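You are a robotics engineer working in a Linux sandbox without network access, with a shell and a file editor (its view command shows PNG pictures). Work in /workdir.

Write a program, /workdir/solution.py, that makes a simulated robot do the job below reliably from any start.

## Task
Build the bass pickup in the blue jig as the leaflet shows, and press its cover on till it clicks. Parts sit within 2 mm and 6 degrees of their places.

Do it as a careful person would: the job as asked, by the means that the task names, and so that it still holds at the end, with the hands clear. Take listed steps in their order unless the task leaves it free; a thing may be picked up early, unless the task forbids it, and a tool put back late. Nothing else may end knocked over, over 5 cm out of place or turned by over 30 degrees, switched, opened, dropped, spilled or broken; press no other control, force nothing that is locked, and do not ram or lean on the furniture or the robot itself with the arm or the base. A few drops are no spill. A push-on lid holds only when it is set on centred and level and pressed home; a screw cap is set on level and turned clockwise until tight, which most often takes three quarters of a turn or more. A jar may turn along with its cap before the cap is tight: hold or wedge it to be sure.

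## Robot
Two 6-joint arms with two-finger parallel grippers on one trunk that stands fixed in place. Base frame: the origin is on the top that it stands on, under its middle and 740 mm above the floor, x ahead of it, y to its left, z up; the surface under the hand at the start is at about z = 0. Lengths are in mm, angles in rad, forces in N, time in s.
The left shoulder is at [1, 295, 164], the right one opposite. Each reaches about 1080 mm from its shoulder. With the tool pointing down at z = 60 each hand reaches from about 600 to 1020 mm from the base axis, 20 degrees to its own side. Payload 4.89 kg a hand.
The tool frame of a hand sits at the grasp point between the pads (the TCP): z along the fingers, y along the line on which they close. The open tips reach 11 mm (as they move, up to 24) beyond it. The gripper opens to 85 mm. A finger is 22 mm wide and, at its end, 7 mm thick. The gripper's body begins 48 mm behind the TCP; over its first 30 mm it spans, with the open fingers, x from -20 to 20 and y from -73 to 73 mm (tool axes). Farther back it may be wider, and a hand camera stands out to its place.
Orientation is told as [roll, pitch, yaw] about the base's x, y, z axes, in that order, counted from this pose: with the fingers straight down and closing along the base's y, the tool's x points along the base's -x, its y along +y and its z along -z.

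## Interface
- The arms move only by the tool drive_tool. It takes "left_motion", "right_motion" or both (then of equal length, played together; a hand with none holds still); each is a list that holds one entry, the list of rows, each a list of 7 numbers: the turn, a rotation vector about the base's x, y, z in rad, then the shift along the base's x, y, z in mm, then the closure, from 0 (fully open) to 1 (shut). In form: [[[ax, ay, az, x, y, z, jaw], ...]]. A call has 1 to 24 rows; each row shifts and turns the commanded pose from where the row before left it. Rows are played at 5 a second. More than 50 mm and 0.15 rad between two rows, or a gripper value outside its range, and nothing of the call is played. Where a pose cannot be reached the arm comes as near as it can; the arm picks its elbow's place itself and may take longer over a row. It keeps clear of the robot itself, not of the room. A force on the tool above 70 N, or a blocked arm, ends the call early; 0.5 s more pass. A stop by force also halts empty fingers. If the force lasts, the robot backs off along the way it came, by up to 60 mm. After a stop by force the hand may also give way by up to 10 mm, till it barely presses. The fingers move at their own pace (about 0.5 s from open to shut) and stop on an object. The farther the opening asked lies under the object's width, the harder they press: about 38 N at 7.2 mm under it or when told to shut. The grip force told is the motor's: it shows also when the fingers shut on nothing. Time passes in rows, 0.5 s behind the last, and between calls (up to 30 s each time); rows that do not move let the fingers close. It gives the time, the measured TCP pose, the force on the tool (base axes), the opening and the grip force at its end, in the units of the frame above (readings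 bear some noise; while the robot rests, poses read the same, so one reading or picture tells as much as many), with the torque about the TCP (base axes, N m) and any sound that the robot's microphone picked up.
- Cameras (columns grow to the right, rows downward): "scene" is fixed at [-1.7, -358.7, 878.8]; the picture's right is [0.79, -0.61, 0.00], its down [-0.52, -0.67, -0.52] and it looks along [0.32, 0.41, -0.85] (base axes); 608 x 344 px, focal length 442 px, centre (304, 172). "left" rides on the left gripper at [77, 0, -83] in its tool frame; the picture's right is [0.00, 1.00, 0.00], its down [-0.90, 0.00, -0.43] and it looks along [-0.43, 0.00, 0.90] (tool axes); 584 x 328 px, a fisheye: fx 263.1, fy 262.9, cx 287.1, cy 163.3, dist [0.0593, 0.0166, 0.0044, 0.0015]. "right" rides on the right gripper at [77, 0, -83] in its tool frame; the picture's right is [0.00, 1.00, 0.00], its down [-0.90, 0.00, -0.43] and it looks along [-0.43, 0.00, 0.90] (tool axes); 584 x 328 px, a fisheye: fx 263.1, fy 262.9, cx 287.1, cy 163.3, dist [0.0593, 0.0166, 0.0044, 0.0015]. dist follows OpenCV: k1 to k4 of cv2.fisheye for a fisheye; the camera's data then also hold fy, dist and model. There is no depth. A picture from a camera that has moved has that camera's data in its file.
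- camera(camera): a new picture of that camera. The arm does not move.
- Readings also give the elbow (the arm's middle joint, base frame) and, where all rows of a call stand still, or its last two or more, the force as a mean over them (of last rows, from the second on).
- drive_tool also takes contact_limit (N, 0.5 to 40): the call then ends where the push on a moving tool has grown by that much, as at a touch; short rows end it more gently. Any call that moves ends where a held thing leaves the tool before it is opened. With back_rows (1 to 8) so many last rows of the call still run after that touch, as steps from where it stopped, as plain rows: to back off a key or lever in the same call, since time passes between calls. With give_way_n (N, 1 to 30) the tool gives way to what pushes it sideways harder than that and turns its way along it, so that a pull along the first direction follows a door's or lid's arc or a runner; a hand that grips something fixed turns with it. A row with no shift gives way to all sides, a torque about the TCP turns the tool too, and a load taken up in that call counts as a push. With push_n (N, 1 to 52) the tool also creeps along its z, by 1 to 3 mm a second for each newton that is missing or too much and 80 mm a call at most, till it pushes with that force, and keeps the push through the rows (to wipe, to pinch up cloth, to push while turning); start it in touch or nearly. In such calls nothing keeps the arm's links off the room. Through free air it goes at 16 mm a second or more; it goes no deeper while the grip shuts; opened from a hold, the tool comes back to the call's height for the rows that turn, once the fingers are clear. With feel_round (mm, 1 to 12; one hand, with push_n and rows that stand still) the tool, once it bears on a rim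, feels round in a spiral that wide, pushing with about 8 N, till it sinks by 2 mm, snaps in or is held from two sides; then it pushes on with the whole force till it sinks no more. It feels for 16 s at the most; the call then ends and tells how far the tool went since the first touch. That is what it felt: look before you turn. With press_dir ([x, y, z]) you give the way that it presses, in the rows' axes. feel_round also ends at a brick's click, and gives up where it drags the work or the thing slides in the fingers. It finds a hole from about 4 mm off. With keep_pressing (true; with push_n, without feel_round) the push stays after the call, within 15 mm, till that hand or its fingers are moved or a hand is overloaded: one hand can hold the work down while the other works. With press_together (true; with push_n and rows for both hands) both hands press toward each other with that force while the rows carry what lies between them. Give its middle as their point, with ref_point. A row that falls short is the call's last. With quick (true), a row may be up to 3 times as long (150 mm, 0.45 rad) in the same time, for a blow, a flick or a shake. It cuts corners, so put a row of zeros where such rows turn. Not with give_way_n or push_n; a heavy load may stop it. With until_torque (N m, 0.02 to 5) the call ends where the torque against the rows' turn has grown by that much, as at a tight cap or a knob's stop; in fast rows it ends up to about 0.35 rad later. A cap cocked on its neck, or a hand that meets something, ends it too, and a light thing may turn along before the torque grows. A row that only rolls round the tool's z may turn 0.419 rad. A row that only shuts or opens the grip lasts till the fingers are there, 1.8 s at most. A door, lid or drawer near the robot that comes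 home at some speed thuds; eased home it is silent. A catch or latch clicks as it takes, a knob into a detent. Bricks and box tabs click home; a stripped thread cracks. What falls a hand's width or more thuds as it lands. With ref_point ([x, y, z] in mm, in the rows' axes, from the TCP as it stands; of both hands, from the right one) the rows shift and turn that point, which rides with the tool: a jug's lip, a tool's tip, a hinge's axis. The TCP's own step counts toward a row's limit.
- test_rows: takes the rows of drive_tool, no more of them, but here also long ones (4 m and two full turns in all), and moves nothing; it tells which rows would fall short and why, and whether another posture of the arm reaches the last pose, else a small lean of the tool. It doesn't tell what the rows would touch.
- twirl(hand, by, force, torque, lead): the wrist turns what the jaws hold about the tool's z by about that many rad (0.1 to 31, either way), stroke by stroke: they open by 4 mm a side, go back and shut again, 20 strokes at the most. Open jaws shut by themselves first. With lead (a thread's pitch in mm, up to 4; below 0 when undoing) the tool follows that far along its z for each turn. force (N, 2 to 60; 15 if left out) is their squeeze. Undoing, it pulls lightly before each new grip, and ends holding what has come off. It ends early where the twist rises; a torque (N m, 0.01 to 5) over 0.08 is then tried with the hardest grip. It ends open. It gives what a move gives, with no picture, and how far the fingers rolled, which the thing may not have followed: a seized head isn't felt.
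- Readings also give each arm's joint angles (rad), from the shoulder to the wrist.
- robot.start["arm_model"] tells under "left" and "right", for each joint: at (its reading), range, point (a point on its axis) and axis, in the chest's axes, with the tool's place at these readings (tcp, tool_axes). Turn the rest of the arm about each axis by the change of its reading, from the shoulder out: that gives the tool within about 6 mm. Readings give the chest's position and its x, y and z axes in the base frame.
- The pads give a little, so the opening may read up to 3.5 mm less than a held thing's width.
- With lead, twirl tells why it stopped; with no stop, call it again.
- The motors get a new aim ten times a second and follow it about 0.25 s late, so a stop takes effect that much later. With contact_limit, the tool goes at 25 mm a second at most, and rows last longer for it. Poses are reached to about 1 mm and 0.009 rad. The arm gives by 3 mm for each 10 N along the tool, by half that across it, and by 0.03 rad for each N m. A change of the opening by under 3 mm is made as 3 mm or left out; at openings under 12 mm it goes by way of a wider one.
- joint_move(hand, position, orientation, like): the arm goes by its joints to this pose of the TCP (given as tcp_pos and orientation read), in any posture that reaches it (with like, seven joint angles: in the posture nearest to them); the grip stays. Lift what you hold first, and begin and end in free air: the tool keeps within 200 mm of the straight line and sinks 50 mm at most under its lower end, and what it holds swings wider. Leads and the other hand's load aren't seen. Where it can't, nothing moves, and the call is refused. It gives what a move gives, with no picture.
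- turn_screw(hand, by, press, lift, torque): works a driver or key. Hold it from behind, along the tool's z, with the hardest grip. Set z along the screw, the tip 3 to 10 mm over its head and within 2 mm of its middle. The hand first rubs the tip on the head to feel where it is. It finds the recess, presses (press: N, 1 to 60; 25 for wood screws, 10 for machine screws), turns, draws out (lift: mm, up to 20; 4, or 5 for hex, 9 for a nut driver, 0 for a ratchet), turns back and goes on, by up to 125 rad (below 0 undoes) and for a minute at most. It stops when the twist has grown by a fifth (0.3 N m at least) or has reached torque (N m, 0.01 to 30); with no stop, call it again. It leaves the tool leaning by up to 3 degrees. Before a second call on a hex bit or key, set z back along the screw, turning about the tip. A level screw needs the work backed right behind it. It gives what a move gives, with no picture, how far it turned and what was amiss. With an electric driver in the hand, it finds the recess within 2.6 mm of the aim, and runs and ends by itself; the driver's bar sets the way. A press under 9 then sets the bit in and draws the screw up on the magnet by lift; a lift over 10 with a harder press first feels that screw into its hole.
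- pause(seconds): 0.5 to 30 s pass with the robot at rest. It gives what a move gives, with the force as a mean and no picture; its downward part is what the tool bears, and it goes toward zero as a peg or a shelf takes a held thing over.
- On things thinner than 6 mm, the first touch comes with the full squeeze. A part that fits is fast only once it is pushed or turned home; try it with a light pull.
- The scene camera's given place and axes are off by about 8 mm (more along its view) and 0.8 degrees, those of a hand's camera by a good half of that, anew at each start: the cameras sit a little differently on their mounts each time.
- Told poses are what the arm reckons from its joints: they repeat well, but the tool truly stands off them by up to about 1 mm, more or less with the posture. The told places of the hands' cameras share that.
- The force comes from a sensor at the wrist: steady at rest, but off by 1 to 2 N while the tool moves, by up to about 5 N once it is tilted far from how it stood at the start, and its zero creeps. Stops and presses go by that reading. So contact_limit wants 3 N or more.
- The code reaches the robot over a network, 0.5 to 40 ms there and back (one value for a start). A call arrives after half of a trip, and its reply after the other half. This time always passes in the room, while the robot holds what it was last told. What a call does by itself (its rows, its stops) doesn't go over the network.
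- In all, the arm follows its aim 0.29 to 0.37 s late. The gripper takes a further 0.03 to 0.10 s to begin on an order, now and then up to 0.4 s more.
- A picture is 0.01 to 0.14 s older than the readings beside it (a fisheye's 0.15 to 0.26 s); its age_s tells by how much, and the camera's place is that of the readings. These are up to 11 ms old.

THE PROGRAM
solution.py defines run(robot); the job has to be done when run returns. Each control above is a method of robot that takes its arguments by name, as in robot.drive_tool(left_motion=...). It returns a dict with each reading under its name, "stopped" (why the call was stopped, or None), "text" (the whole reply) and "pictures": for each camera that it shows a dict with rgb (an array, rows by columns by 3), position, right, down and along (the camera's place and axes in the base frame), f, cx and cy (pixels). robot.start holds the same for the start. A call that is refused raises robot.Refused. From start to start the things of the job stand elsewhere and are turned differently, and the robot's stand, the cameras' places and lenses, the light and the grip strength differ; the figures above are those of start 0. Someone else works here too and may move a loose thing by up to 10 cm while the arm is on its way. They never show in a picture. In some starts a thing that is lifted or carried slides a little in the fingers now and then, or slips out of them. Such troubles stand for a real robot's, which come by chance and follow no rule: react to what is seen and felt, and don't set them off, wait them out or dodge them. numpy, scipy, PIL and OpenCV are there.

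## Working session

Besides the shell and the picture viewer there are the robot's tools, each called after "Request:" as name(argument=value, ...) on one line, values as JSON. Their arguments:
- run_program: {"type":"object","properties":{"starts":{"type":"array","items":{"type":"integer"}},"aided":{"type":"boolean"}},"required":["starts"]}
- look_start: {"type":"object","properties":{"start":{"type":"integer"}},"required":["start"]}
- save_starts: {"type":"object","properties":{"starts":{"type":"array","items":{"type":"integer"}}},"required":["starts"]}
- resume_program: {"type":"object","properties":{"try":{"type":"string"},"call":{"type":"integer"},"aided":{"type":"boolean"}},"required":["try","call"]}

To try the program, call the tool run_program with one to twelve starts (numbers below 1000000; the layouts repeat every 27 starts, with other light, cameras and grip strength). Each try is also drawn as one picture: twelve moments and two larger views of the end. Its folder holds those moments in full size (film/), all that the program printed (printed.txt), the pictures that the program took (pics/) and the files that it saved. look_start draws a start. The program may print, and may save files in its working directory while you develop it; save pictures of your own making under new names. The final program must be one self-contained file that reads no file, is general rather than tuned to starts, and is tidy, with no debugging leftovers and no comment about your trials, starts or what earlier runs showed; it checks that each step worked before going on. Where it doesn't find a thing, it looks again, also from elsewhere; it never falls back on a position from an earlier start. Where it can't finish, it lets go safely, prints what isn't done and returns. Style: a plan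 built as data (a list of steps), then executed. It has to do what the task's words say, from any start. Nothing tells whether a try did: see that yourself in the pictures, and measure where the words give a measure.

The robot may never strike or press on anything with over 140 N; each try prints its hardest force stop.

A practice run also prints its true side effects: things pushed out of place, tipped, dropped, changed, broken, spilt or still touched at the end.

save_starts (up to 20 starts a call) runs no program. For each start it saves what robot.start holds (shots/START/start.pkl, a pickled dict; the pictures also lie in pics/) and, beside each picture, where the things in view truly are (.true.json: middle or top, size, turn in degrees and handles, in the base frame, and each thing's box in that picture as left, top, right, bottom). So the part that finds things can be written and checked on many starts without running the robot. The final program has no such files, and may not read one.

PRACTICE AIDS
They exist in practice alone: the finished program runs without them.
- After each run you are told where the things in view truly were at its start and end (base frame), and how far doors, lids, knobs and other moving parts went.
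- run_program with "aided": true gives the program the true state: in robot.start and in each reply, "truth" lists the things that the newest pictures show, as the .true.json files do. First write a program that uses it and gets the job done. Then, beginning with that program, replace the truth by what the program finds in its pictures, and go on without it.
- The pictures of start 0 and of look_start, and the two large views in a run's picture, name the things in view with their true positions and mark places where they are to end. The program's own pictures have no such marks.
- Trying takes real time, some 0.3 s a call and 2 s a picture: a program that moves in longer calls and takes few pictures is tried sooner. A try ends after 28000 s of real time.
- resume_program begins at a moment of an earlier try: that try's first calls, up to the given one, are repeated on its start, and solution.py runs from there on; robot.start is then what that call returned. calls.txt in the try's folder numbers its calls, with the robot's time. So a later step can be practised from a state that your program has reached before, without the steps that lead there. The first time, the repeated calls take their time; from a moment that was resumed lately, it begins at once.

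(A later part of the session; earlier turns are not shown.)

Request:
run_program(starts=[244,246,247,249,251,252,254,255,257,258])

```text
start 244: the program ran to its end; ended at 936 s after 653 calls; force stops 0; side effects: none; picture: runs/038_start244/film.png
truly, at the start (base frame, mm): blue pickup jig middle [337.0, 112.0, 17.0], turned -14.0 degrees; brass baseplate middle [460.0, 290.0, 25.0], turned -90.0 degrees; white spacer frame middle [347.0, 290.0, 18.0], turned -90.0 degrees; grey magnet bar middle [265.0, 290.0, 18.0], turned -90.0 degrees; copper-wound coil middle [353.0, -120.0, 15.0], turned -90.0 degrees; white spacer frame middle [391.0, 290.0, 18.0], turned -90.0 degrees; grey magnet bar middle [307.0, 290.0, 18.0], turned -90.0 degrees; copper-wound coil middle [405.0, -120.0, 15.0], turned -90.0 degrees; steel pole piece middle [361.0, -199.0, 18.0], turned 7.0 degrees; steel pole piece middle [446.0, -23.0, 10.0], turned -148.0 degrees; steel pole piece middle [322.0, -133.0, 18.0], turned -166.0 degrees; steel pole piece middle [196.0, -264.0, 10.0], turned 98.0 degrees; steel pole piece middle [332.0, -222.0, 5.0], turned 2.0 degrees; steel pole piece middle [375.0, -43.0, 18.0], turned 152.0 degrees; steel pole piece middle [218.0, -86.0, 10.0], turned -38.0 degrees; steel pole piece middle [221.0, -143.0, 10.0], turned 85.0 degrees
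truly, at the end (base frame, mm): blue pickup jig middle [337.0, 112.0, 17.0], turned -14.0 degrees; brass baseplate middle [338.0, 113.0, 38.0], turned -14.0 degrees; white spacer frame middle [341.0, 125.0, 34.0], turned -14.0 degrees; grey magnet bar middle [334.0, 101.0, 34.0], turned -15.0 degrees; copper-wound coil middle [341.0, 125.0, 43.0], turned -14.0 degrees; white spacer frame middle [335.0, 101.0, 34.0], turned -14.0 degrees; grey magnet bar middle [342.0, 126.0, 34.0], turned -14.0 degrees; copper-wound coil middle [335.0, 101.0, 43.0], turned -14.0 degrees; steel pole piece middle [299.0, 109.0, 46.0], turned 83.0 degrees; steel pole piece middle [323.0, 130.0, 46.0], turned -140.0 degrees; steel pole piece middle [358.0, 121.0, 46.0], turned -157.0 degrees; steel pole piece middle [352.0, 97.0, 46.0], turned 107.0 degrees; steel pole piece middle [369.0, 92.0, 46.0], turned 110.0 degrees; steel pole piece middle [306.0, 134.0, 46.0], turned 160.0 degrees; steel pole piece middle [341.0, 125.0, 46.0], turned -29.0 degrees; steel pole piece middle [375.0, 116.0, 46.0], turned 70.0 degrees
far spacer: the spacer slipped out of the fingers
near spacer: the spacer slipped out of the fingers
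far coil: the coil is 30 mm out of place in the fingers
near pole piece 2: the pole piece slipped out of the fingers
The pickup is built and its cover is on.

start 246: the program ran to its end; ended at 980 s after 675 calls; force stops 0; side effects: none; picture: runs/038_start246/film.png
truly, at the start (base frame, mm): blue pickup jig middle [359.0, 138.0, 17.0], turned 177.0 degrees; brass baseplate middle [460.0, 290.0, 25.0], turned -90.0 degrees; white spacer frame middle [347.0, 290.0, 18.0], turned -90.0 degrees; grey magnet bar middle [265.0, 290.0, 18.0], turned -90.0 degrees; copper-wound coil middle [353.0, -120.0, 15.0], turned -90.0 degrees; white spacer frame middle [391.0, 290.0, 18.0], turned -90.0 degrees; grey magnet bar middle [307.0, 290.0, 18.0], turned -90.0 degrees; copper-wound coil middle [405.0, -120.0, 15.0], turned -90.0 degrees; steel pole piece middle [432.0, -22.0, 10.0], turned -64.0 degrees; steel pole piece middle [373.0, -24.0, 10.0], turned -129.0 degrees; steel pole piece middle [230.0, -156.0, 18.0], turned 83.0 degrees; steel pole piece middle [219.0, -130.0, 10.0], turned 3.0 degrees; steel pole piece middle [275.0, -219.0, 10.0], turned 97.0 degrees; steel pole piece middle [281.0, -23.0, 10.0], turned -56.0 degrees; steel pole piece middle [327.0, -30.0, 9.0], turned -105.0 degrees; steel pole piece middle [233.0, -195.0, 18.0], turned -71.0 degrees
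truly, at the end (base frame, mm): blue pickup jig middle [359.0, 138.0, 17.0], turned 177.0 degrees; brass baseplate middle [360.0, 139.0, 38.0], turned -3.0 degrees; white spacer frame middle [359.0, 126.0, 34.0], turned -3.0 degrees; grey magnet bar middle [360.0, 151.0, 34.0], turned -3.0 degrees; copper-wound coil middle [359.0, 127.0, 43.0], turned -3.0 degrees; white spacer frame middle [360.0, 151.0, 34.0], turned -3.0 degrees; grey magnet bar middle [360.0, 126.0, 34.0], turned -3.0 degrees; copper-wound coil middle [361.0, 152.0, 43.0], turned -3.0 degrees; steel pole piece middle [377.0, 125.0, 46.0], turned -67.0 degrees; steel pole piece middle [395.0, 125.0, 46.0], turned -131.0 degrees; steel pole piece middle [324.0, 129.0, 46.0], turned 152.0 degrees; steel pole piece middle [341.0, 128.0, 46.0], turned 90.0 degrees; steel pole piece middle [360.0, 152.0, 46.0], turned -176.0 degrees; steel pole piece middle [359.0, 127.0, 46.0], turned 30.0 degrees; steel pole piece middle [343.0, 153.0, 46.0], turned -14.0 degrees; steel pole piece middle [396.0, 150.0, 46.0], turned -75.0 degrees
near magnet: the magnet is 15 mm out of place in the fingers
far coil: the coil slipped out of the fingers
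near coil: the coil slipped out of the fingers
far pole piece 5: the pole piece slipped out of the fingers
The pickup is built and its cover is on.

start 247: the program ran to its end; ended at 1036 s after 734 calls; force stops 0; side effects: none; picture: runs/038_start247/film.png
truly, at the start (base frame, mm): blue pickup jig middle [326.0, -35.0, 17.0], turned -165.0 degrees; brass baseplate middle [460.0, 140.0, 25.0], turned -90.0 degrees; white spacer frame middle [347.0, 140.0, 18.0], turned -90.0 degrees; grey magnet bar middle [265.0, 140.0, 18.0], turned -90.0 degrees; copper-wound coil middle [353.0, -270.0, 15.0], turned -90.0 degrees; white spacer frame middle [391.0, 140.0, 18.0], turned -90.0 degrees; grey magnet bar middle [307.0, 140.0, 18.0], turned -90.0 degrees; copper-wound coil middle [405.0, -270.0, 15.0], turned -90.0 degrees; steel pole piece middle [388.0, -369.0, 10.0], turned -90.0 degrees; steel pole piece middle [293.0, -171.0, 10.0], turned 36.0 degrees; steel pole piece middle [201.0, -347.0, 10.0], turned -125.0 degrees; steel pole piece middle [173.0, -412.0, 10.0], turned 136.0 degrees; steel pole piece middle [331.0, -399.0, 10.0], turned 41.0 degrees; steel pole piece middle [262.0, -169.0, 5.0], turned 180.0 degrees; steel pole piece middle [354.0, -354.0, 18.0], turned -69.0 degrees; steel pole piece middle [295.0, -412.0, 10.0], turned 153.0 degrees
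truly, at the end (base frame, mm): blue pickup jig middle [326.0, -35.0, 17.0], turned -165.0 degrees; brass baseplate middle [327.0, -35.0, 38.0], turned -165.0 degrees; white spacer frame middle [330.0, -46.0, 34.0], turned -165.0 degrees; grey magnet bar middle [324.0, -22.0, 34.0], turned -165.0 degrees; copper-wound coil middle [330.0, -46.0, 43.0], turned -165.0 degrees; white spacer frame middle [324.0, -22.0, 34.0], turned -165.0 degrees; grey magnet bar middle [331.0, -46.0, 34.0], turned -164.0 degrees; copper-wound coil middle [324.0, -22.0, 43.0], turned -165.0 degrees; steel pole piece middle [330.0, -46.0, 46.0], turned -30.0 degrees; steel pole piece middle [365.0, -37.0, 46.0], turned -40.0 degrees; steel pole piece middle [324.0, -22.0, 46.0], turned -95.0 degrees; steel pole piece middle [342.0, -18.0, 46.0], turned 129.0 degrees; steel pole piece middle [313.0, -51.0, 46.0], turned 77.0 degrees; steel pole piece middle [307.0, -27.0, 46.0], turned 139.0 degrees; steel pole piece middle [348.0, -41.0, 46.0], turned -77.0 degrees; steel pole piece middle [296.0, -55.0, 46.0], turned 145.0 degrees
near spacer: the spacer is 31 mm out of place in the fingers
near magnet: the magnet slipped out of the fingers
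far coil: the coil slipped out of the fingers
far pole piece 3: the pole piece slipped out of the fingers
far pole piece 5: the pole piece did not go in
The pickup is built and its cover is on.

start 249: the program ran to its end; ended at 798 s after 585 calls; force stops 0; side effects: none; picture: runs/038_start249/film.png
truly, at the start (base frame, mm): blue pickup jig middle [251.0, 157.0, 17.0], turned 169.0 degrees; brass baseplate middle [410.0, 340.0, 25.0], turned -90.0 degrees; white spacer frame middle [297.0, 340.0, 18.0], turned -90.0 degrees; grey magnet bar middle [215.0, 340.0, 18.0], turned -90.0 degrees; copper-wound coil middle [303.0, -70.0, 15.0], turned -90.0 degrees; white spacer frame middle [341.0, 340.0, 18.0], turned -90.0 degrees; grey magnet bar middle [257.0, 340.0, 18.0], turned -90.0 degrees; copper-wound coil middle [355.0, -70.0, 15.0], turned -90.0 degrees; steel pole piece middle [348.0, -152.0, 18.0], turned -21.0 degrees; steel pole piece middle [183.0, -18.0, 18.0], turned 131.0 degrees; steel pole piece middle [170.0, -77.0, 10.0], turned -9.0 degrees; steel pole piece middle [170.0, -142.0, 10.0], turned 66.0 degrees; steel pole piece middle [118.0, -201.0, 10.0], turned 171.0 degrees; steel pole piece middle [293.0, -168.0, 10.0], turned 119.0 degrees; steel pole piece middle [352.0, 27.0, 10.0], turned -13.0 degrees; steel pole piece middle [183.0, -194.0, 10.0], turned -167.0 degrees
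truly, at the end (base frame, mm): blue pickup jig middle [251.0, 157.0, 17.0], turned 169.0 degrees; brass baseplate middle [252.0, 158.0, 38.0], turned -11.0 degrees; white spacer frame middle [250.0, 145.0, 34.0], turned -10.0 degrees; copper-wound coil middle [250.0, 145.0, 43.0], turned -11.0 degrees; white spacer frame middle [254.0, 170.0, 34.0], turned -10.0 degrees; copper-wound coil middle [255.0, 170.0, 43.0], turned -11.0 degrees; steel pole piece middle [290.0, 164.0, 46.0], turned 14.0 degrees; steel pole piece middle [273.0, 167.0, 46.0], turned 109.0 degrees; steel pole piece middle [286.0, 138.0, 46.0], turned -23.0 degrees; black pickup cover middle [252.0, 158.0, 42.0], turned -10.0 degrees
baseplate: the baseplate is 18 mm out of place in the fingers
baseplate: the hand met something before it got to the baseplate
far spacer: the spacer slipped out of the fingers
far magnet: the magnet slipped out of the fingers
far pole piece 4: the pole piece slipped out of the fingers
The pickup is built and its cover is on.

start 251: the program ran to its end; ended at 1051 s after 744 calls; force stops 0; side effects: none; picture: runs/038_start251/film.png
truly, at the start (base frame, mm): blue pickup jig middle [303.0, -104.0, 17.0], turned 107.0 degrees; brass baseplate middle [460.0, 90.0, 25.0], turned -90.0 degrees; white spacer frame middle [347.0, 90.0, 18.0], turned -90.0 degrees; grey magnet bar middle [265.0, 90.0, 18.0], turned -90.0 degrees; copper-wound coil middle [353.0, -320.0, 15.0], turned -90.0 degrees; white spacer frame middle [391.0, 90.0, 18.0], turned -90.0 degrees; grey magnet bar middle [307.0, 90.0, 18.0], turned -90.0 degrees; copper-wound coil middle [405.0, -320.0, 15.0], turned -90.0 degrees; steel pole piece middle [472.0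, -221.0, 10.0], turned -125.0 degrees; steel pole piece middle [338.0, -224.0, 5.0], turned -1.0 degrees; steel pole piece middle [207.0, -357.0, 10.0], turned -38.0 degrees; steel pole piece middle [202.0, -318.0, 10.0], turned 144.0 degrees; steel pole piece middle [313.0, -463.0, 10.0], turned 164.0 degrees; steel pole piece middle [300.0, -256.0, 18.0], turned -180.0 degrees; steel pole piece middle [241.0, -221.0, 10.0], turned 3.0 degrees; steel pole piece middle [253.0, -428.0, 10.0], turned 24.0 degrees
truly, at the end (base frame, mm): blue pickup jig middle [303.0, -104.0, 17.0], turned 107.0 degrees; brass baseplate middle [303.0, -104.0, 38.0], turned -73.0 degrees; white spacer frame middle [291.0, -107.0, 34.0], turned -74.0 degrees; grey magnet bar middle [291.0, -107.0, 34.0], turned -74.0 degrees; copper-wound coil middle [291.0, -108.0, 43.0], turned -73.0 degrees; white spacer frame middle [315.0, -101.0, 34.0], turned -73.0 degrees; grey magnet bar middle [315.0, -101.0, 34.0], turned -73.0 degrees; copper-wound coil middle [314.0, -100.0, 43.0], turned -73.0 degrees; steel pole piece middle [291.0, -108.0, 46.0], turned -107.0 degrees; steel pole piece middle [304.0, -66.0, 46.0], turned -37.0 degrees; steel pole piece middle [309.0, -84.0, 46.0], turned 52.0 degrees; steel pole piece middle [280.0, -73.0, 46.0], turned -155.0 degrees; steel pole piece middle [314.0, -101.0, 46.0], turned -21.0 degrees; steel pole piece middle [296.0, -125.0, 46.0], turned 174.0 degrees; steel pole piece middle [301.0, -143.0, 46.0], turned -1.0 degrees; steel pole piece middle [324.0, -135.0, 46.0], turned 18.0 degrees
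near spacer: the spacer slipped out of the fingers
far magnet: the magnet slipped out of the fingers
near coil: the coil is no longer where it was
near coil: the coil is 30 mm out of place in the fingers
near pole piece 1: the pole piece slipped out of the fingers
The pickup is built and its cover is on.

start 252: the program ran to its end; ended at 844 s after 587 calls; force stops 0; side effects: none; picture: runs/038_start252/film.png
truly, at the start (base frame, mm): blue pickup jig middle [407.0, 76.0, 17.0], turned 91.0 degrees; brass baseplate middle [460.0, 290.0, 25.0], turned -90.0 degrees; white spacer frame middle [347.0, 290.0, 18.0], turned -90.0 degrees; grey magnet bar middle [265.0, 290.0, 18.0], turned -90.0 degrees; copper-wound coil middle [353.0, -120.0, 15.0], turned -90.0 degrees; white spacer frame middle [391.0, 290.0, 18.0], turned -90.0 degrees; grey magnet bar middle [307.0, 290.0, 18.0], turned -90.0 degrees; copper-wound coil middle [405.0, -120.0, 15.0], turned -90.0 degrees; steel pole piece middle [237.0, -90.0, 18.0], turned 1.0 degrees; steel pole piece middle [406.0, -198.0, 18.0], turned 99.0 degrees; steel pole piece middle [205.0, -150.0, 10.0], turned -136.0 degrees; steel pole piece middle [278.0, -262.0, 10.0], turned -179.0 degrees; steel pole piece middle [231.0, -146.0, 18.0], turned 58.0 degrees; steel pole piece middle [376.0, -39.0, 18.0], turned -65.0 degrees; steel pole piece middle [427.0, -29.0, 10.0], turned 152.0 degrees; steel pole piece middle [319.0, -218.0, 10.0], turned 91.0 degrees
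truly, at the end (base frame, mm): blue pickup jig middle [407.0, 76.0, 17.0], turned 91.0 degrees; brass baseplate middle [408.0, 77.0, 38.0], turned -89.0 degrees; white spacer frame middle [420.0, 77.0, 34.0], turned -89.0 degrees; grey magnet bar middle [419.0, 76.0, 34.0], turned -89.0 degrees; copper-wound coil middle [420.0, 78.0, 43.0], turned -89.0 degrees; white spacer frame middle [395.0, 77.0, 34.0], turned -89.0 degrees; grey magnet bar middle [395.0, 77.0, 34.0], turned -88.0 degrees; copper-wound coil middle [395.0, 77.0, 43.0], turned -89.0 degrees; steel pole piece middle [395.0, 77.0, 46.0], turned 3.0 degrees; steel pole piece middle [394.0, 113.0, 46.0], turned 58.0 degrees; steel pole piece middle [420.0, 60.0, 46.0], turned -134.0 degrees; steel pole piece middle [419.0, 95.0, 46.0], turned -177.0 degrees; steel pole piece middle [395.0, 95.0, 46.0], turned 59.0 degrees; steel pole piece middle [395.0, 59.0, 46.0], turned -63.0 degrees; steel pole piece middle [396.0, 41.0, 46.0], turned 152.0 degrees; steel pole piece middle [420.0, 42.0, 46.0], turned 92.0 degrees
baseplate: the baseplate slipped out of the fingers
far magnet: the magnet slipped out of the fingers
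far pole piece 5: the pole piece slipped out of the fingers
cover: the cover is 13 mm out of place in the fingers
The pickup is built and its cover is on.

start 254: the program ran to its end; ended at 984 s after 677 calls; force stops 0; side effects: none; picture: runs/038_start254/film.png
truly, at the start (base frame, mm): blue pickup jig middle [360.0, 85.0, 17.0], turned -90.0 degrees; brass baseplate middle [460.0, 290.0, 25.0], turned -90.0 degrees; white spacer frame middle [347.0, 290.0, 18.0], turned -90.0 degrees; grey magnet bar middle [265.0, 290.0, 18.0], turned -90.0 degrees; copper-wound coil middle [366.0, -87.0, 15.0], turned -89.0 degrees; white spacer frame middle [391.0, 290.0, 18.0], turned -90.0 degrees; grey magnet bar middle [307.0, 290.0, 18.0], turned -90.0 degrees; copper-wound coil middle [405.0, -120.0, 15.0], turned -90.0 degrees; steel pole piece middle [310.0, -28.0, 10.0], turned -92.0 degrees; steel pole piece middle [397.0, -39.0, 18.0], turned 2.0 degrees; steel pole piece middle [322.0, -202.0, 18.0], turned 177.0 degrees; steel pole piece middle [270.0, -234.0, 10.0], turned -24.0 degrees; steel pole piece middle [221.0, -167.0, 10.0], turned -83.0 degrees; steel pole piece middle [414.0, -203.0, 18.0], turned -92.0 degrees; steel pole piece middle [300.0, -88.0, 18.0], turned -180.0 degrees; steel pole piece middle [222.0, -145.0, 5.0], turned -24.0 degrees
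truly, at the end (base frame, mm): blue pickup jig middle [360.0, 85.0, 17.0], turned -90.0 degrees; brass baseplate middle [361.0, 85.0, 38.0], turned -90.0 degrees; white spacer frame middle [373.0, 85.0, 34.0], turned -90.0 degrees; grey magnet bar middle [348.0, 85.0, 34.0], turned -90.0 degrees; copper-wound coil middle [373.0, 85.0, 43.0], turned -90.0 degrees; white spacer frame middle [349.0, 86.0, 34.0], turned -90.0 degrees; grey magnet bar middle [374.0, 85.0, 34.0], turned -90.0 degrees; copper-wound coil middle [348.0, 85.0, 43.0], turned -90.0 degrees; steel pole piece middle [373.0, 103.0, 46.0], turned -94.0 degrees; steel pole piece middle [373.0, 121.0, 46.0], turned 3.0 degrees; steel pole piece middle [373.0, 49.0, 46.0], turned 176.0 degrees; steel pole piece middle [348.0, 84.0, 46.0], turned -23.0 degrees; steel pole piece middle [373.0, 67.0, 46.0], turned -92.0 degrees; steel pole piece middle [373.0, 85.0, 46.0], turned 180.0 degrees; steel pole piece middle [348.0, 102.0, 46.0], turned 71.0 degrees; black pickup cover middle [361.0, 85.0, 42.0], turned -90.0 degrees
near spacer: the spacer slipped out of the fingers
far coil: the coil slipped out of the fingers
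near pole piece 5: the pole piece slipped out of the fingers
The pickup is built and its cover is on.

start 255: the program ran to its end; ended at 974 s after 695 calls; force stops 0; side effects: none; picture: runs/038_start255/film.png
truly, at the start (base frame, mm): blue pickup jig middle [408.0, 88.0, 17.0], turned -106.0 degrees; brass baseplate middle [460.0, 290.0, 25.0], turned -90.0 degrees; white spacer frame middle [347.0, 290.0, 18.0], turned -90.0 degrees; grey magnet bar middle [265.0, 290.0, 18.0], turned -90.0 degrees; copper-wound coil middle [353.0, -91.0, 15.0], turned 99.0 degrees; white spacer frame middle [391.0, 290.0, 18.0], turned -90.0 degrees; grey magnet bar middle [307.0, 290.0, 18.0], turned -90.0 degrees; copper-wound coil middle [405.0, -120.0, 15.0], turned -90.0 degrees; steel pole piece middle [358.0, -215.0, 10.0], turned 39.0 degrees; steel pole piece middle [391.0, -211.0, 9.0], turned -139.0 degrees; steel pole piece middle [321.0, -250.0, 10.0], turned 128.0 degrees; steel pole piece middle [225.0, -242.0, 10.0], turned -38.0 degrees; steel pole piece middle [206.0, -202.0, 10.0], turned -78.0 degrees; steel pole piece middle [253.0, -25.0, 5.0], turned -178.0 degrees; steel pole piece middle [478.0, -115.0, 18.0], turned -79.0 degrees; steel pole piece middle [170.0, -249.0, 10.0], turned -141.0 degrees
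truly, at the end (base frame, mm): blue pickup jig middle [408.0, 88.0, 17.0], turned -106.0 degrees; brass baseplate middle [409.0, 87.0, 38.0], turned -106.0 degrees; white spacer frame middle [396.0, 91.0, 34.0], turned -106.0 degrees; grey magnet bar middle [396.0, 90.0, 34.0], turned -106.0 degrees; copper-wound coil middle [420.0, 84.0, 43.0], turned 74.0 degrees; white spacer frame middle [420.0, 84.0, 34.0], turned -106.0 degrees; grey magnet bar middle [421.0, 83.0, 34.0], turned -106.0 degrees; copper-wound coil middle [397.0, 91.0, 43.0], turned -106.0 degrees; steel pole piece middle [415.0, 66.0, 46.0], turned -9.0 degrees; steel pole piece middle [392.0, 74.0, 46.0], turned -141.0 degrees; steel pole piece middle [410.0, 49.0, 46.0], turned 133.0 degrees; steel pole piece middle [401.0, 108.0, 46.0], turned -27.0 degrees; steel pole piece middle [407.0, 125.0, 46.0], turned -94.0 degrees; steel pole piece middle [387.0, 56.0, 46.0], turned -139.0 degrees; steel pole piece middle [430.0, 118.0, 46.0], turned -73.0 degrees; steel pole piece middle [397.0, 91.0, 46.0], turned -136.0 degrees
far coil: the coil is 25 mm out of place in the fingers
far coil: the coil slipped out of the fingers
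far pole piece 4: the pole piece slipped out of the fingers
cover: the cover slipped out of the fingers
The pickup is built and its cover is on.

start 257: the program ran to its end; ended at 995 s after 520 calls; force stops 0; side effects: none; picture: runs/038_start257/film.png
truly, at the start (base frame, mm): blue pickup jig middle [269.0, 170.0, 17.0], turned -10.0 degrees; brass baseplate middle [403.0, 350.0, 25.0], turned -89.0 degrees; white spacer frame middle [290.0, 347.0, 18.0], turned -89.0 degrees; grey magnet bar middle [208.0, 345.0, 18.0], turned -89.0 degrees; copper-wound coil middle [317.0, -22.0, 15.0], turned -90.0 degrees; white spacer frame middle [334.0, 348.0, 18.0], turned -89.0 degrees; grey magnet bar middle [250.0, 346.0, 18.0], turned -89.0 degrees; copper-wound coil middle [359.0, -61.0, 15.0], turned -89.0 degrees; steel pole piece middle [318.0, -114.0, 18.0], turned -19.0 degrees; steel pole piece middle [302.0, -162.0, 10.0], turned 28.0 degrees; steel pole piece middle [153.0, -63.0, 10.0], turned 106.0 degrees; steel pole piece middle [166.0, -126.0, 10.0], turned -134.0 degrees; steel pole piece middle [213.0, -96.0, 18.0], turned 55.0 degrees; steel pole piece middle [167.0, 16.0, 10.0], turned -139.0 degrees; steel pole piece middle [374.0, -171.0, 5.0], turned -3.0 degrees; steel pole piece middle [254.0, -64.0, 18.0], turned -179.0 degrees
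truly, at the end (base frame, mm): blue pickup jig middle [269.0, 170.0, 17.0], turned -10.0 degrees; brass baseplate middle [278.0, 232.0, 25.0], turned -10.0 degrees; white spacer frame middle [290.0, 347.0, 18.0], turned -89.0 degrees; grey magnet bar middle [208.0, 345.0, 18.0], turned -89.0 degrees; copper-wound coil middle [317.0, -22.0, 15.0], turned -90.0 degrees; white spacer frame middle [334.0, 348.0, 18.0], turned -89.0 degrees; grey magnet bar middle [250.0, 346.0, 18.0], turned -89.0 degrees; copper-wound coil middle [359.0, -61.0, 15.0], turned -89.0 degrees; steel pole piece middle [318.0, -114.0, 18.0], turned -19.0 degrees; steel pole piece middle [302.0, -162.0, 10.0], turned 28.0 degrees; steel pole piece middle [153.0, -63.0, 10.0], turned 106.0 degrees; steel pole piece middle [166.0, -126.0, 10.0], turned -134.0 degrees; steel pole piece middle [213.0, -96.0, 18.0], turned 55.0 degrees; steel pole piece middle [167.0, 16.0, 10.0], turned -139.0 degrees; steel pole piece middle [374.0, -171.0, 5.0], turned -3.0 degrees; steel pole piece middle [254.0, -64.0, 18.0], turned -179.0 degrees
baseplate: the baseplate slipped out of the fingers
Stopped: the baseplate could not be fitted
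Not done: baseplate, far spacer, near spacer, far magnet, near magnet, far coil, near coil, far pole piece 1, far pole piece 2, far pole piece 3, far pole piece 4, far pole piece 5, near pole piece 1, near pole piece 2, near pole piece 3, near pole piece 4, near pole piece 5, cover

start 258: the program ran to its end; ended at 1688 s after 1342 calls; force stops 0; side effects: none; picture: runs/038_start258/film.png
truly, at the start (base frame, mm): blue pickup jig middle [250.0, 132.0, 17.0], turned -11.0 degrees; brass baseplate middle [410.0, 340.0, 25.0], turned -90.0 degrees; white spacer frame middle [297.0, 340.0, 18.0], turned -90.0 degrees; grey magnet bar middle [215.0, 340.0, 18.0], turned -90.0 degrees; copper-wound coil middle [303.0, -70.0, 15.0], turned -90.0 degrees; white spacer frame middle [341.0, 340.0, 18.0], turned -90.0 degrees; grey magnet bar middle [257.0, 340.0, 18.0], turned -90.0 degrees; copper-wound coil middle [355.0, -70.0, 15.0], turned -90.0 degrees; steel pole piece middle [291.0, 7.0, 18.0], turned -122.0 degrees; steel pole piece middle [392.0, 29.0, 10.0], turned 156.0 degrees; steel pole piece middle [167.0, -120.0, 10.0], turned -100.0 degrees; steel pole piece middle [263.0, -184.0, 10.0], turned -94.0 degrees; steel pole piece middle [154.0, -61.0, 10.0], turned -47.0 degrees; steel pole piece middle [301.0, -167.0, 10.0], turned 7.0 degrees; steel pole piece middle [347.0, 7.0, 18.0], turned -114.0 degrees; steel pole piece middle [250.0, -70.0, 18.0], turned -180.0 degrees
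truly, at the end (base frame, mm): blue pickup jig middle [250.0, 132.0, 17.0], turned -11.0 degrees; brass baseplate middle [249.0, 133.0, 38.0], turned -11.0 degrees; white spacer frame middle [252.0, 146.0, 34.0], turned -11.0 degrees; grey magnet bar middle [247.0, 120.0, 34.0], turned -12.0 degrees; copper-wound coil middle [252.0, 145.0, 43.0], turned -11.0 degrees; white spacer frame middle [247.0, 120.0, 34.0], turned -12.0 degrees; grey magnet bar middle [251.0, 146.0, 34.0], turned -11.0 degrees; copper-wound coil middle [247.0, 120.0, 43.0], turned -12.0 degrees; steel pole piece middle [217.0, 152.0, 46.0], turned -113.0 degrees; steel pole piece middle [252.0, 145.0, 46.0], turned 135.0 degrees; steel pole piece middle [167.0, -120.0, 10.0], turned -100.0 degrees; steel pole piece middle [263.0, -184.0, 10.0], turned -94.0 degrees; steel pole piece middle [154.0, -61.0, 10.0], turned -47.0 degrees; steel pole piece middle [301.0, -167.0, 10.0], turned 7.0 degrees; steel pole piece middle [234.0, 149.0, 46.0], turned -135.0 degrees; steel pole piece middle [364.0, 134.0, 10.0], turned -169.0 degrees
baseplate: the baseplate slipped out of the fingers
far spacer: the spacer is 37 mm out of place in the fingers
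near coil: the coil slipped out of the fingers
far pole piece 3: the pole piece slipped out of the fingers
far pole piece 3: the pole piece did not go in
far pole piece 3: the pole piece did not go in
far pole piece 3: the pole piece did not go in
far pole piece 3: the pole piece did not go in
far pole piece 3: the pole piece did not go in
far pole piece 3: the pole piece did not go in
far pole piece 3: the pole piece did not go in
far pole piece 3: the pole piece did not go in
far pole piece 3: the pole piece did not go in
far pole piece 3: the pole piece did not go in
far pole piece 3: the pole piece did not go in
far pole piece 3: the pole piece did not go in
far pole piece 3: the pole piece did not go in
Stopped: the far pole piece 3 could not be fitted
Not done: far pole piece 3, far pole piece 4, far pole piece 5, near pole piece 1, near pole piece 2, near pole piece 3, near pole piece 4, near pole piece 5, cover
```

```bash
cd /workdir; grep -v '^   #' runs/038_start257/log.txt | cut -c1-220 | head -120
```

```text
DROP {4: 7.7, 0: 6.0, 14: 4.2} SHIFT {4: 14.0} ASIDE {}
 inspect 0.36 4 [ 374.53 -170.82    4.75   90.     90.  ]
 inspect 0.42 4 [213.36 -95.65  18.48   0.    17.3  148.46]
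 inspect 0.48 4 [ 307.53 -246.67    9.5     0.      0.      0.  ]
mount [ 3.3  -0.52  0.61  0.18  0.39 -0.07]
   jig [269.12 169.6    0.01   0.    -0.    -9.67]
   cover [420.91 -60.12   8.37  -0.66  -0.04  91.33]
   baseplate [403.77 349.85  14.41  -0.55   0.08  91.36]
   spacer [290.62 347.15  14.46  -0.19  -0.18  91.42]
   spacer [334.71 348.24  14.23  -0.25   0.36  91.35]
   coil [358.8  -61.81   8.09  -0.28   0.03  91.42]
   coil [316.73 -22.6    8.03   0.07  -0.02  89.85]
   magnet [208.53 344.97  14.19  -0.09   0.06  91.46]
   magnet [250.54 346.07  14.04  -0.24  -0.13  91.37]
   pole piece [ 317.71 -114.67   17.5     0.      0.      0.  ]
   pole piece [253.21 -64.32  17.5    0.     0.     0.  ]
   pole piece [153.03 -63.5    9.5    0.     0.     0.  ]
   pole piece [ 277.53 -146.82   17.5     0.      0.      0.  ]
   pole piece [167.03  15.68   9.5    0.     0.     0.  ]
   pole piece [ 165.53 -126.17    9.5     0.      0.      0.  ]
   pole piece [ 301.86 -162.5     9.5     0.      0.      0.  ]
   pole piece [ 374.53 -170.82    4.75   90.     90.  ]
   pole piece [213.36 -95.65  18.48   0.    17.3  148.46]
   pole piece [ 307.53 -246.67    9.5     0.      0.      0.  ]
bench [313.18 142.15  -0.    -0.     0.     1.39] cloth [array([ 367., -518.,    0.,  655., -182.,  162.])]
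== 0 baseplate after call 85 t=139.6 cpu=40
 grasp right at [403.77 349.85  14.41  -0.55   0.08  91.36] cost 1.6 [403.61 349.87  30.42  -0.55   0.08  91.36] 58.0 70.0 True
 confirm #88 baseplate True [403.43 350.1   14.46  -0.54   0.07  91.33] 0.92
 sight #97 grip [  0.45   0.18 -16.08   0.01   0.04  -0.02] ag 0.93 jig [268.6  169.22  -0.12   0.    -0.    -9.84] 0.81 off seat [   0.12   84.75   26.27   -0.07    0.11 -179.98]
 DROP at row 4
!! baseplate: the baseplate slipped out of the fingers
 tamp False -2.68
 seek baseplate missing 0 tumbled [277.93 226.09  17.76  36.99   0.29 170.73] 0.96
 search baseplate [268.7  169.69  45.92] missing 0 [array([277.93, 226.09,  17.76,  36.99,   0.29, 170.73])]
 grasp right at [277.93 226.09  17.76  36.99   0.29 170.73] cost 6.7 [333.99 235.09  41.81 -36.99  -0.29  -9.27] 27.6 39.6 False
 confirm #118 baseplate True [277.69 225.94  17.92  36.99   0.25 170.79] 0.99
   test: right hand would fall short: row 4, 5, 6, 7, 8, 9, 10 (row 4: the arm would meet the other arm; short by 48.0 mm and 0.401 rad; no clear posture reaches the last pose from here; it does with the tool 
   test: right hand would fall short: row 4, 5, 6, 7, 8, 9, 10 (row 4: the arm would meet the other arm; short by 46.0 mm and 0.384 rad; another posture of the arm reaches the last pose)
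   test: right hand would fall short: row 4, 5, 6, 7, 8, 9, 10 (row 4: the arm would meet the other arm; short by 47.0 mm and 0.401 rad; no clear posture reaches the last pose from here; it does with the tool 
   test: right hand would fall short: row 4, 5, 6, 7, 8, 9 (row 4: the arm would meet the other arm; short by 57.0 mm and 0.367 rad; no clear posture reaches the last pose from here; it does with the tool turn
   test: right hand would fall short: row 4, 5, 6, 7, 8, 9 (row 4: the arm would meet the other arm; short by 67.0 mm and 0.454 rad; no clear posture reaches the last pose from here)
   test: right hand would fall short: row 6, 8, 9 (row 6: the arm would meet the other arm; short by 36.0 mm and 0.0 rad; no clear posture reaches the last pose from here; it does with the tool turned by [-0.0
   test: right hand would fall short: row 4, 5, 6, 7, 8, 9, 10 (row 4: the arm would meet the other arm; short by 46.0 mm and 0.384 rad; no clear posture reaches the last pose from here; it does with the tool 
   test: right hand would fall short: row 3, 4, 5, 6, 7, 8, 9, 10 (row 3: the arm would meet the other arm; short by 29.0 mm and 0.227 rad; no clear posture reaches the last pose from here)
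 set_down [335.09 242.51  69.21 -36.98  -0.14  -9.04]
 seek baseplate missing 0 tumbled [277.58 225.99  17.65  37.11  -0.14 170.48] 0.98
 search baseplate [277.8  226.15  17.78] missing 0 [array([277.58, 225.99,  17.65,  37.11,  -0.14, 170.48])]
 grasp right at [277.58 225.99  17.65  37.11  -0.14 170.48] cost 6.8 [328.93 235.59  41.27 -37.11   0.14  -9.52] 27.6 39.6 False
 confirm #149 baseplate True [277.34 225.78  17.84  37.12  -0.07 170.39] 0.98
   test: right hand would fall short: row 4, 5, 6, 7, 8, 9, 10 (row 4: the arm would meet the other arm; short by 49.0 mm and 0.419 rad; no clear posture reaches the last pose from here; it does with the tool 
   test: right hand would fall short: row 4, 5, 6, 7, 8, 9, 10 (row 4: the arm would meet the other arm; short by 46.0 mm and 0.384 rad; another posture of the arm reaches the last pose)
   test: right hand would fall short: row 4, 5, 6, 7, 8, 9, 10 (row 4: the arm would meet the other arm; short by 49.0 mm and 0.419 rad; no clear posture reaches the last pose from here; it does with the tool 
   test: right hand would fall short: row 4, 5, 6, 7, 8, 9 (row 4: the arm would meet the other arm; short by 62.0 mm and 0.401 rad; no clear posture reaches the last pose from here; it does with the tool turn
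   test: right hand would fall short: row 4, 5, 6, 7, 8, 9 (row 4: the arm would meet the other arm; short by 68.0 mm and 0.471 rad; no clear posture reaches the last pose from here)
   test: right hand would fall short: row 5, 6, 7, 8, 9 (row 5: the arm would meet the other arm; short by 13.0 mm and 0.0 rad; no clear posture reaches the last pose from here; it does with the tool turned by
   test: right hand would fall short: row 3, 4, 5, 6, 7, 8, 9, 10 (row 3: the arm would meet the other arm; short by 21.0 mm and 0.175 rad; no clear posture reaches the last pose from here; it does with the to
   test: right hand would fall short: row 3, 4, 5, 6, 7, 8, 9, 10 (row 3: the arm would meet the other arm; short by 33.0 mm and 0.262 rad; no clear posture reaches the last pose from here)
 set_down [330.11 242.29  68.55 -37.24  -0.    -9.61]
 seek baseplate missing 0 tumbled [277.26 225.69  17.64  37.47   0.   170.5 ] 0.99
 search baseplate [277.16 226.05  17.76] missing 0 [array([277.26, 225.69,  17.64,  37.47,   0.  , 170.5 ])]
 grasp right at [277.26 225.69  17.64  37.47   0.   170.5 ] cost 6.8 [328.57 235.46  41.28 -37.47  -0.    -9.5 ] 27.6 39.6 False
 confirm #180 baseplate True [277.11 225.38  17.91  37.47   0.05 170.44] 0.97
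   test: right hand would fall short: row 4, 5, 6, 7, 8, 9, 10 (row 4: the arm would meet the other arm; short by 48.0 mm and 0.401 rad; no clear posture reaches the last pose from here; it does with the tool 
   test: right hand would fall short: row 4, 5, 6, 7, 8, 9, 10 (row 4: the arm would meet the other arm; short by 46.0 mm and 0.384 rad; another posture of the arm reaches the last pose)
   test: right hand would fall short: row 4, 5, 6, 7, 8, 9, 10 (row 4: the arm would meet the other arm; short by 49.0 mm and 0.419 rad; no clear posture reaches the last pose from here; it does with the tool 
   test: right hand would fall short: row 4, 5, 6, 7, 8, 9 (row 4: the arm would meet the other arm; short by 61.0 mm and 0.401 rad; no clear posture reaches the last pose from here; it does with the tool turn
   test: right hand would fall short: row 4, 5, 6, 7, 8, 9 (row 4: the arm would meet the other arm; short by 68.0 mm and 0.471 rad; no clear posture reaches the last pose from here)
   test: right hand would fall short: row 5, 6, 7, 8, 9 (row 5: the arm would meet the other arm; short by 10.0 mm and 0.0 rad; no clear posture reaches the last pose from here; it does with the tool turned by
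   test: right hand would fall short: row 3, 4, 5, 6, 7, 8, 9, 10 (row 3: the arm would meet the other arm; short by 20.0 mm and 0.175 rad; no clear posture reaches the last pose from here; it does with the to
   test: right hand would fall short: row 3, 4, 5, 6, 7, 8, 9, 10 (row 3: the arm would meet the other arm; short by 33.0 mm and 0.262 rad; no clear posture reaches the last pose from here)
 set_down [329.83 242.63  69.14 -37.43  -0.19  -9.77]
 seek baseplate missing 0 tumbled [277.42 226.05  18.25  37.25  -0.64 170.5 ] 0.9
 search baseplate [277.02 226.14  17.62] missing 0 [array([277.42, 226.05,  18.25,  37.25,  -0.64, 170.5 ])]
 grasp right at [277.42 226.05  18.25  37.25  -0.64 170.5 ] cost 6.8 [328.98 235.69  41.39 -37.25   0.64  -9.5 ] 27.6 39.6 False
 confirm #211 baseplate True [277.05 226.21  18.15  37.26  -0.38 170.17] 0.97
   test: right hand would fall short: row 4, 5, 6, 7, 8, 9, 10 (row 4: the arm would meet the other arm; short by 48.0 mm and 0.401 rad; no clear posture reaches the last pose from here; it does with the tool 
   test: right hand would fall short: row 4, 5, 6, 7, 8, 9, 10 (row 4: the arm would meet the other arm; short by 46.0 mm and 0.384 rad; another posture of the arm reaches the last pose)
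   test: right hand would fall short: row 4, 5, 6, 7, 8, 9, 10 (row 4: the arm would meet the other arm; short by 48.0 mm and 0.401 rad; no clear posture reaches the last pose from here; it does with the tool 
   test: right hand would fall short: row 4, 5, 6, 7, 8, 9 (row 4: the arm would meet the other arm; short by 60.0 mm and 0.401 rad; no clear posture reaches the last pose from here; it does with the tool turn
   test: right hand would fall short: row 4, 5, 6, 7, 8, 9 (row 4: the arm would meet the other arm; short by 67.0 mm and 0.454 rad; no clear posture reaches the last pose from here)
   test: right hand would fall short: row 5, 6, 7, 8, 9 (row 5: the arm would meet the other arm; short by 7.0 mm and 0.0 rad; no clear posture reaches the last pose from here; it does with the tool turned by 
   test: right hand would fall short: row 3, 4, 5, 6, 7, 8, 9, 10 (row 3: the arm would meet the other arm; short by 18.0 mm and 0.157 rad; no clear posture reaches the last pose from here; it does with the to
   test: right hand would fall short: row 3, 4, 5, 6, 7, 8, 9, 10 (row 3: the arm would meet the other arm; short by 32.0 mm and 0.262 rad; no clear posture reaches the last pose from here)
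 set_down [330.34 242.55  68.96 -37.14   0.48  -9.96]
 seek baseplate missing 0 tumbled [276.7  225.99  17.84  37.36   0.22 170.5 ] 0.98
 search baseplate [276.59 227.01  18.09] missing 0 [array([276.7 , 225.99,  17.84,  37.36,   0.22, 170.5 ])]
 grasp right at [276.7  225.99  17.84  37.36   0.22 170.5 ] cost 6.7 [327.92 235.73  41.69 -37.36  -0.22  -9.5 ] 27.6 39.6 False
 confirm #242 baseplate True [276.37 225.89  17.95  37.36   0.17 170.56] 0.98
   test: right hand would fall short: row 4, 5, 6, 7, 8, 9, 10 (row 4: the arm would meet the other arm; short by 48.0 mm and 0.419 rad; no clear posture reaches the last pose from here; it does with the tool 
   test: right hand would fall short: row 4, 5, 6, 7, 8, 9, 10 (row 4: the arm would meet the other arm; short by 46.0 mm and 0.384 rad; another posture of the arm reaches the last pose)
   test: right hand would fall short: row 4, 5, 6, 7, 8, 9, 10 (row 4: the arm would meet the other arm; short by 48.0 mm and 0.419 rad; no clear posture reaches the last pose from here; it does with the tool 
   test: right hand would fall short: row 4, 5, 6, 7, 8, 9 (row 4: the arm would meet the other arm; short by 60.0 mm and 0.401 rad; no clear posture reaches the last pose from here; it does with the tool turn
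   test: right hand would fall short: row 4, 5, 6, 7, 8, 9 (row 4: the arm would meet the other arm; short by 67.0 mm and 0.471 rad; no clear posture reaches the last pose from here)
   test: right hand would fall short: row 5, 6, 7, 8, 9 (row 5: the arm would meet the other arm; short by 9.0 mm and 0.0 rad; no clear posture reaches the last pose from here; it does with the tool turned by 
   test: right hand would fall short: row 3, 4, 5, 6, 7, 8, 9, 10 (row 3: the arm would meet the other arm; short by 23.0 mm and 0.209 rad; no clear posture reaches the last pose from here; it does with the to
   test: right hand would fall short: row 3, 4, 5, 6, 7, 8, 9, 10 (row 3: the arm would meet the other arm; short by 34.0 mm and 0.279 rad; no clear posture reaches the last pose from here)
 set_down [329.24 242.87  69.24 -37.44  -0.06  -9.41]
 seek baseplate missing 0 tumbled [276.85 225.76  18.19  37.48   0.5  170.53] 0.97
 search baseplate [276.73 226.08  17.99] missing 0 [array([276.85, 225.76,  18.19,  37.48,   0.5 , 170.53])]
 grasp right at [276.85 225.76  18.19  37.48   0.5  170.53] cost 6.7 [327.95 235.6   42.24 -37.48  -0.5   -9.47] 27.6 39.6 False
 confirm #273 baseplate True [276.65 225.72  18.24  37.48   0.43 170.62] 0.96
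   test: right hand would fall short: row 4, 5, 6, 7, 8, 9, 10 (row 4: the arm would meet the other arm; short by 49.0 mm and 0.419 rad; no clear posture reaches the last pose from here; it does with the tool 
   test: right hand would fall short: row 4, 5, 6, 7, 8, 9, 10 (row 4: the arm would meet the other arm; short by 47.0 mm and 0.401 rad; another posture of the arm reaches the last pose)
   test: right hand would fall short: row 4, 5, 6, 7, 8, 9, 10 (row 4: the arm would meet the other arm; short by 49.0 mm and 0.419 rad; no clear posture reaches the last pose from here; it does with the tool 
   test: right hand would fall short: row 4, 5, 6, 7, 8, 9 (row 4: the arm would meet the other arm; short by 62.0 mm and 0.401 rad; no clear posture reaches the last pose from here; it does with the tool turn
   test: right hand would fall short: row 4, 5, 6, 7, 8, 9 (row 4: the arm would meet the other arm; short by 69.0 mm and 0.471 rad; no clear posture reaches the last pose from here)
   test: right hand would fall short: row 5, 6, 7, 8, 9 (row 5: the arm would meet the other arm; short by 8.0 mm and 0.0 rad; no clear posture reaches the last pose from here; it does with the tool turned by 
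   test: right hand would fall short: row 3, 4, 5, 6, 7, 8, 9, 10 (row 3: the arm would meet the other arm; short by 25.0 mm and 0.209 rad; no clear posture reaches the last pose from here; it does with the to
   test: right hand would fall short: row 3, 4, 5, 6, 7, 8, 9, 10 (row 3: the arm would meet the other arm; short by 35.0 mm and 0.279 rad; no clear posture reaches the last pose from here)
 set_down [329.57 243.04  70.05 -37.38  -0.42  -9.48]
 seek baseplate missing 0 tumbled [277.11 226.14  17.85  37.18   0.3  170.52] 0.98
 search baseplate [276.33 226.16  17.7 ] missing 0 [array([277.11, 226.14,  17.85,  37.18,   0.3 , 170.52])]
 grasp right at [277.11 226.14  17.85  37.18   0.3  170.52] cost 6.7 [333.21 235.02  41.86 -37.18  -0.3   -9.48] 27.6 39.6 False
 confirm #304 baseplate True [276.75 225.9   18.07  37.18   0.25 170.59] 0.99
   test: right hand would fall short: row 4, 5, 6, 7, 8, 9, 10 (row 4: the arm would meet the other arm; short by 48.0 mm and 0.401 rad; no clear posture reaches the last pose from here; it does with the tool 
   test: right hand would fall short: row 4, 5, 6, 7, 8, 9, 10 (row 4: the arm would meet the other arm; short by 46.0 mm and 0.384 rad; another posture of the arm reaches the last pose)
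   test: right hand would fall short: row 4, 5, 6, 7, 8, 9, 10 (row 4: the arm would meet the other arm; short by 48.0 mm and 0.401 rad; no clear posture reaches the last pose from here; it does with the tool 
   test: right hand would fall short: row 4, 5, 6, 7, 8, 9 (row 4: the arm would meet the other arm; short by 58.0 mm and 0.384 rad; no clear posture reaches the last pose from here; it does with the tool turn
   test: right hand would fall short: row 4, 5, 6, 7, 8, 9 (row 4: the arm would meet the other arm; short by 68.0 mm and 0.454 rad; no clear posture reaches the last pose from here)
   test: right hand would fall short: row 6, 8, 9 (row 6: the arm would meet the other arm; short by 38.0 mm and 0.0 rad; no clear posture reaches the last pose from here; it does with the tool turned by [-0.0
```

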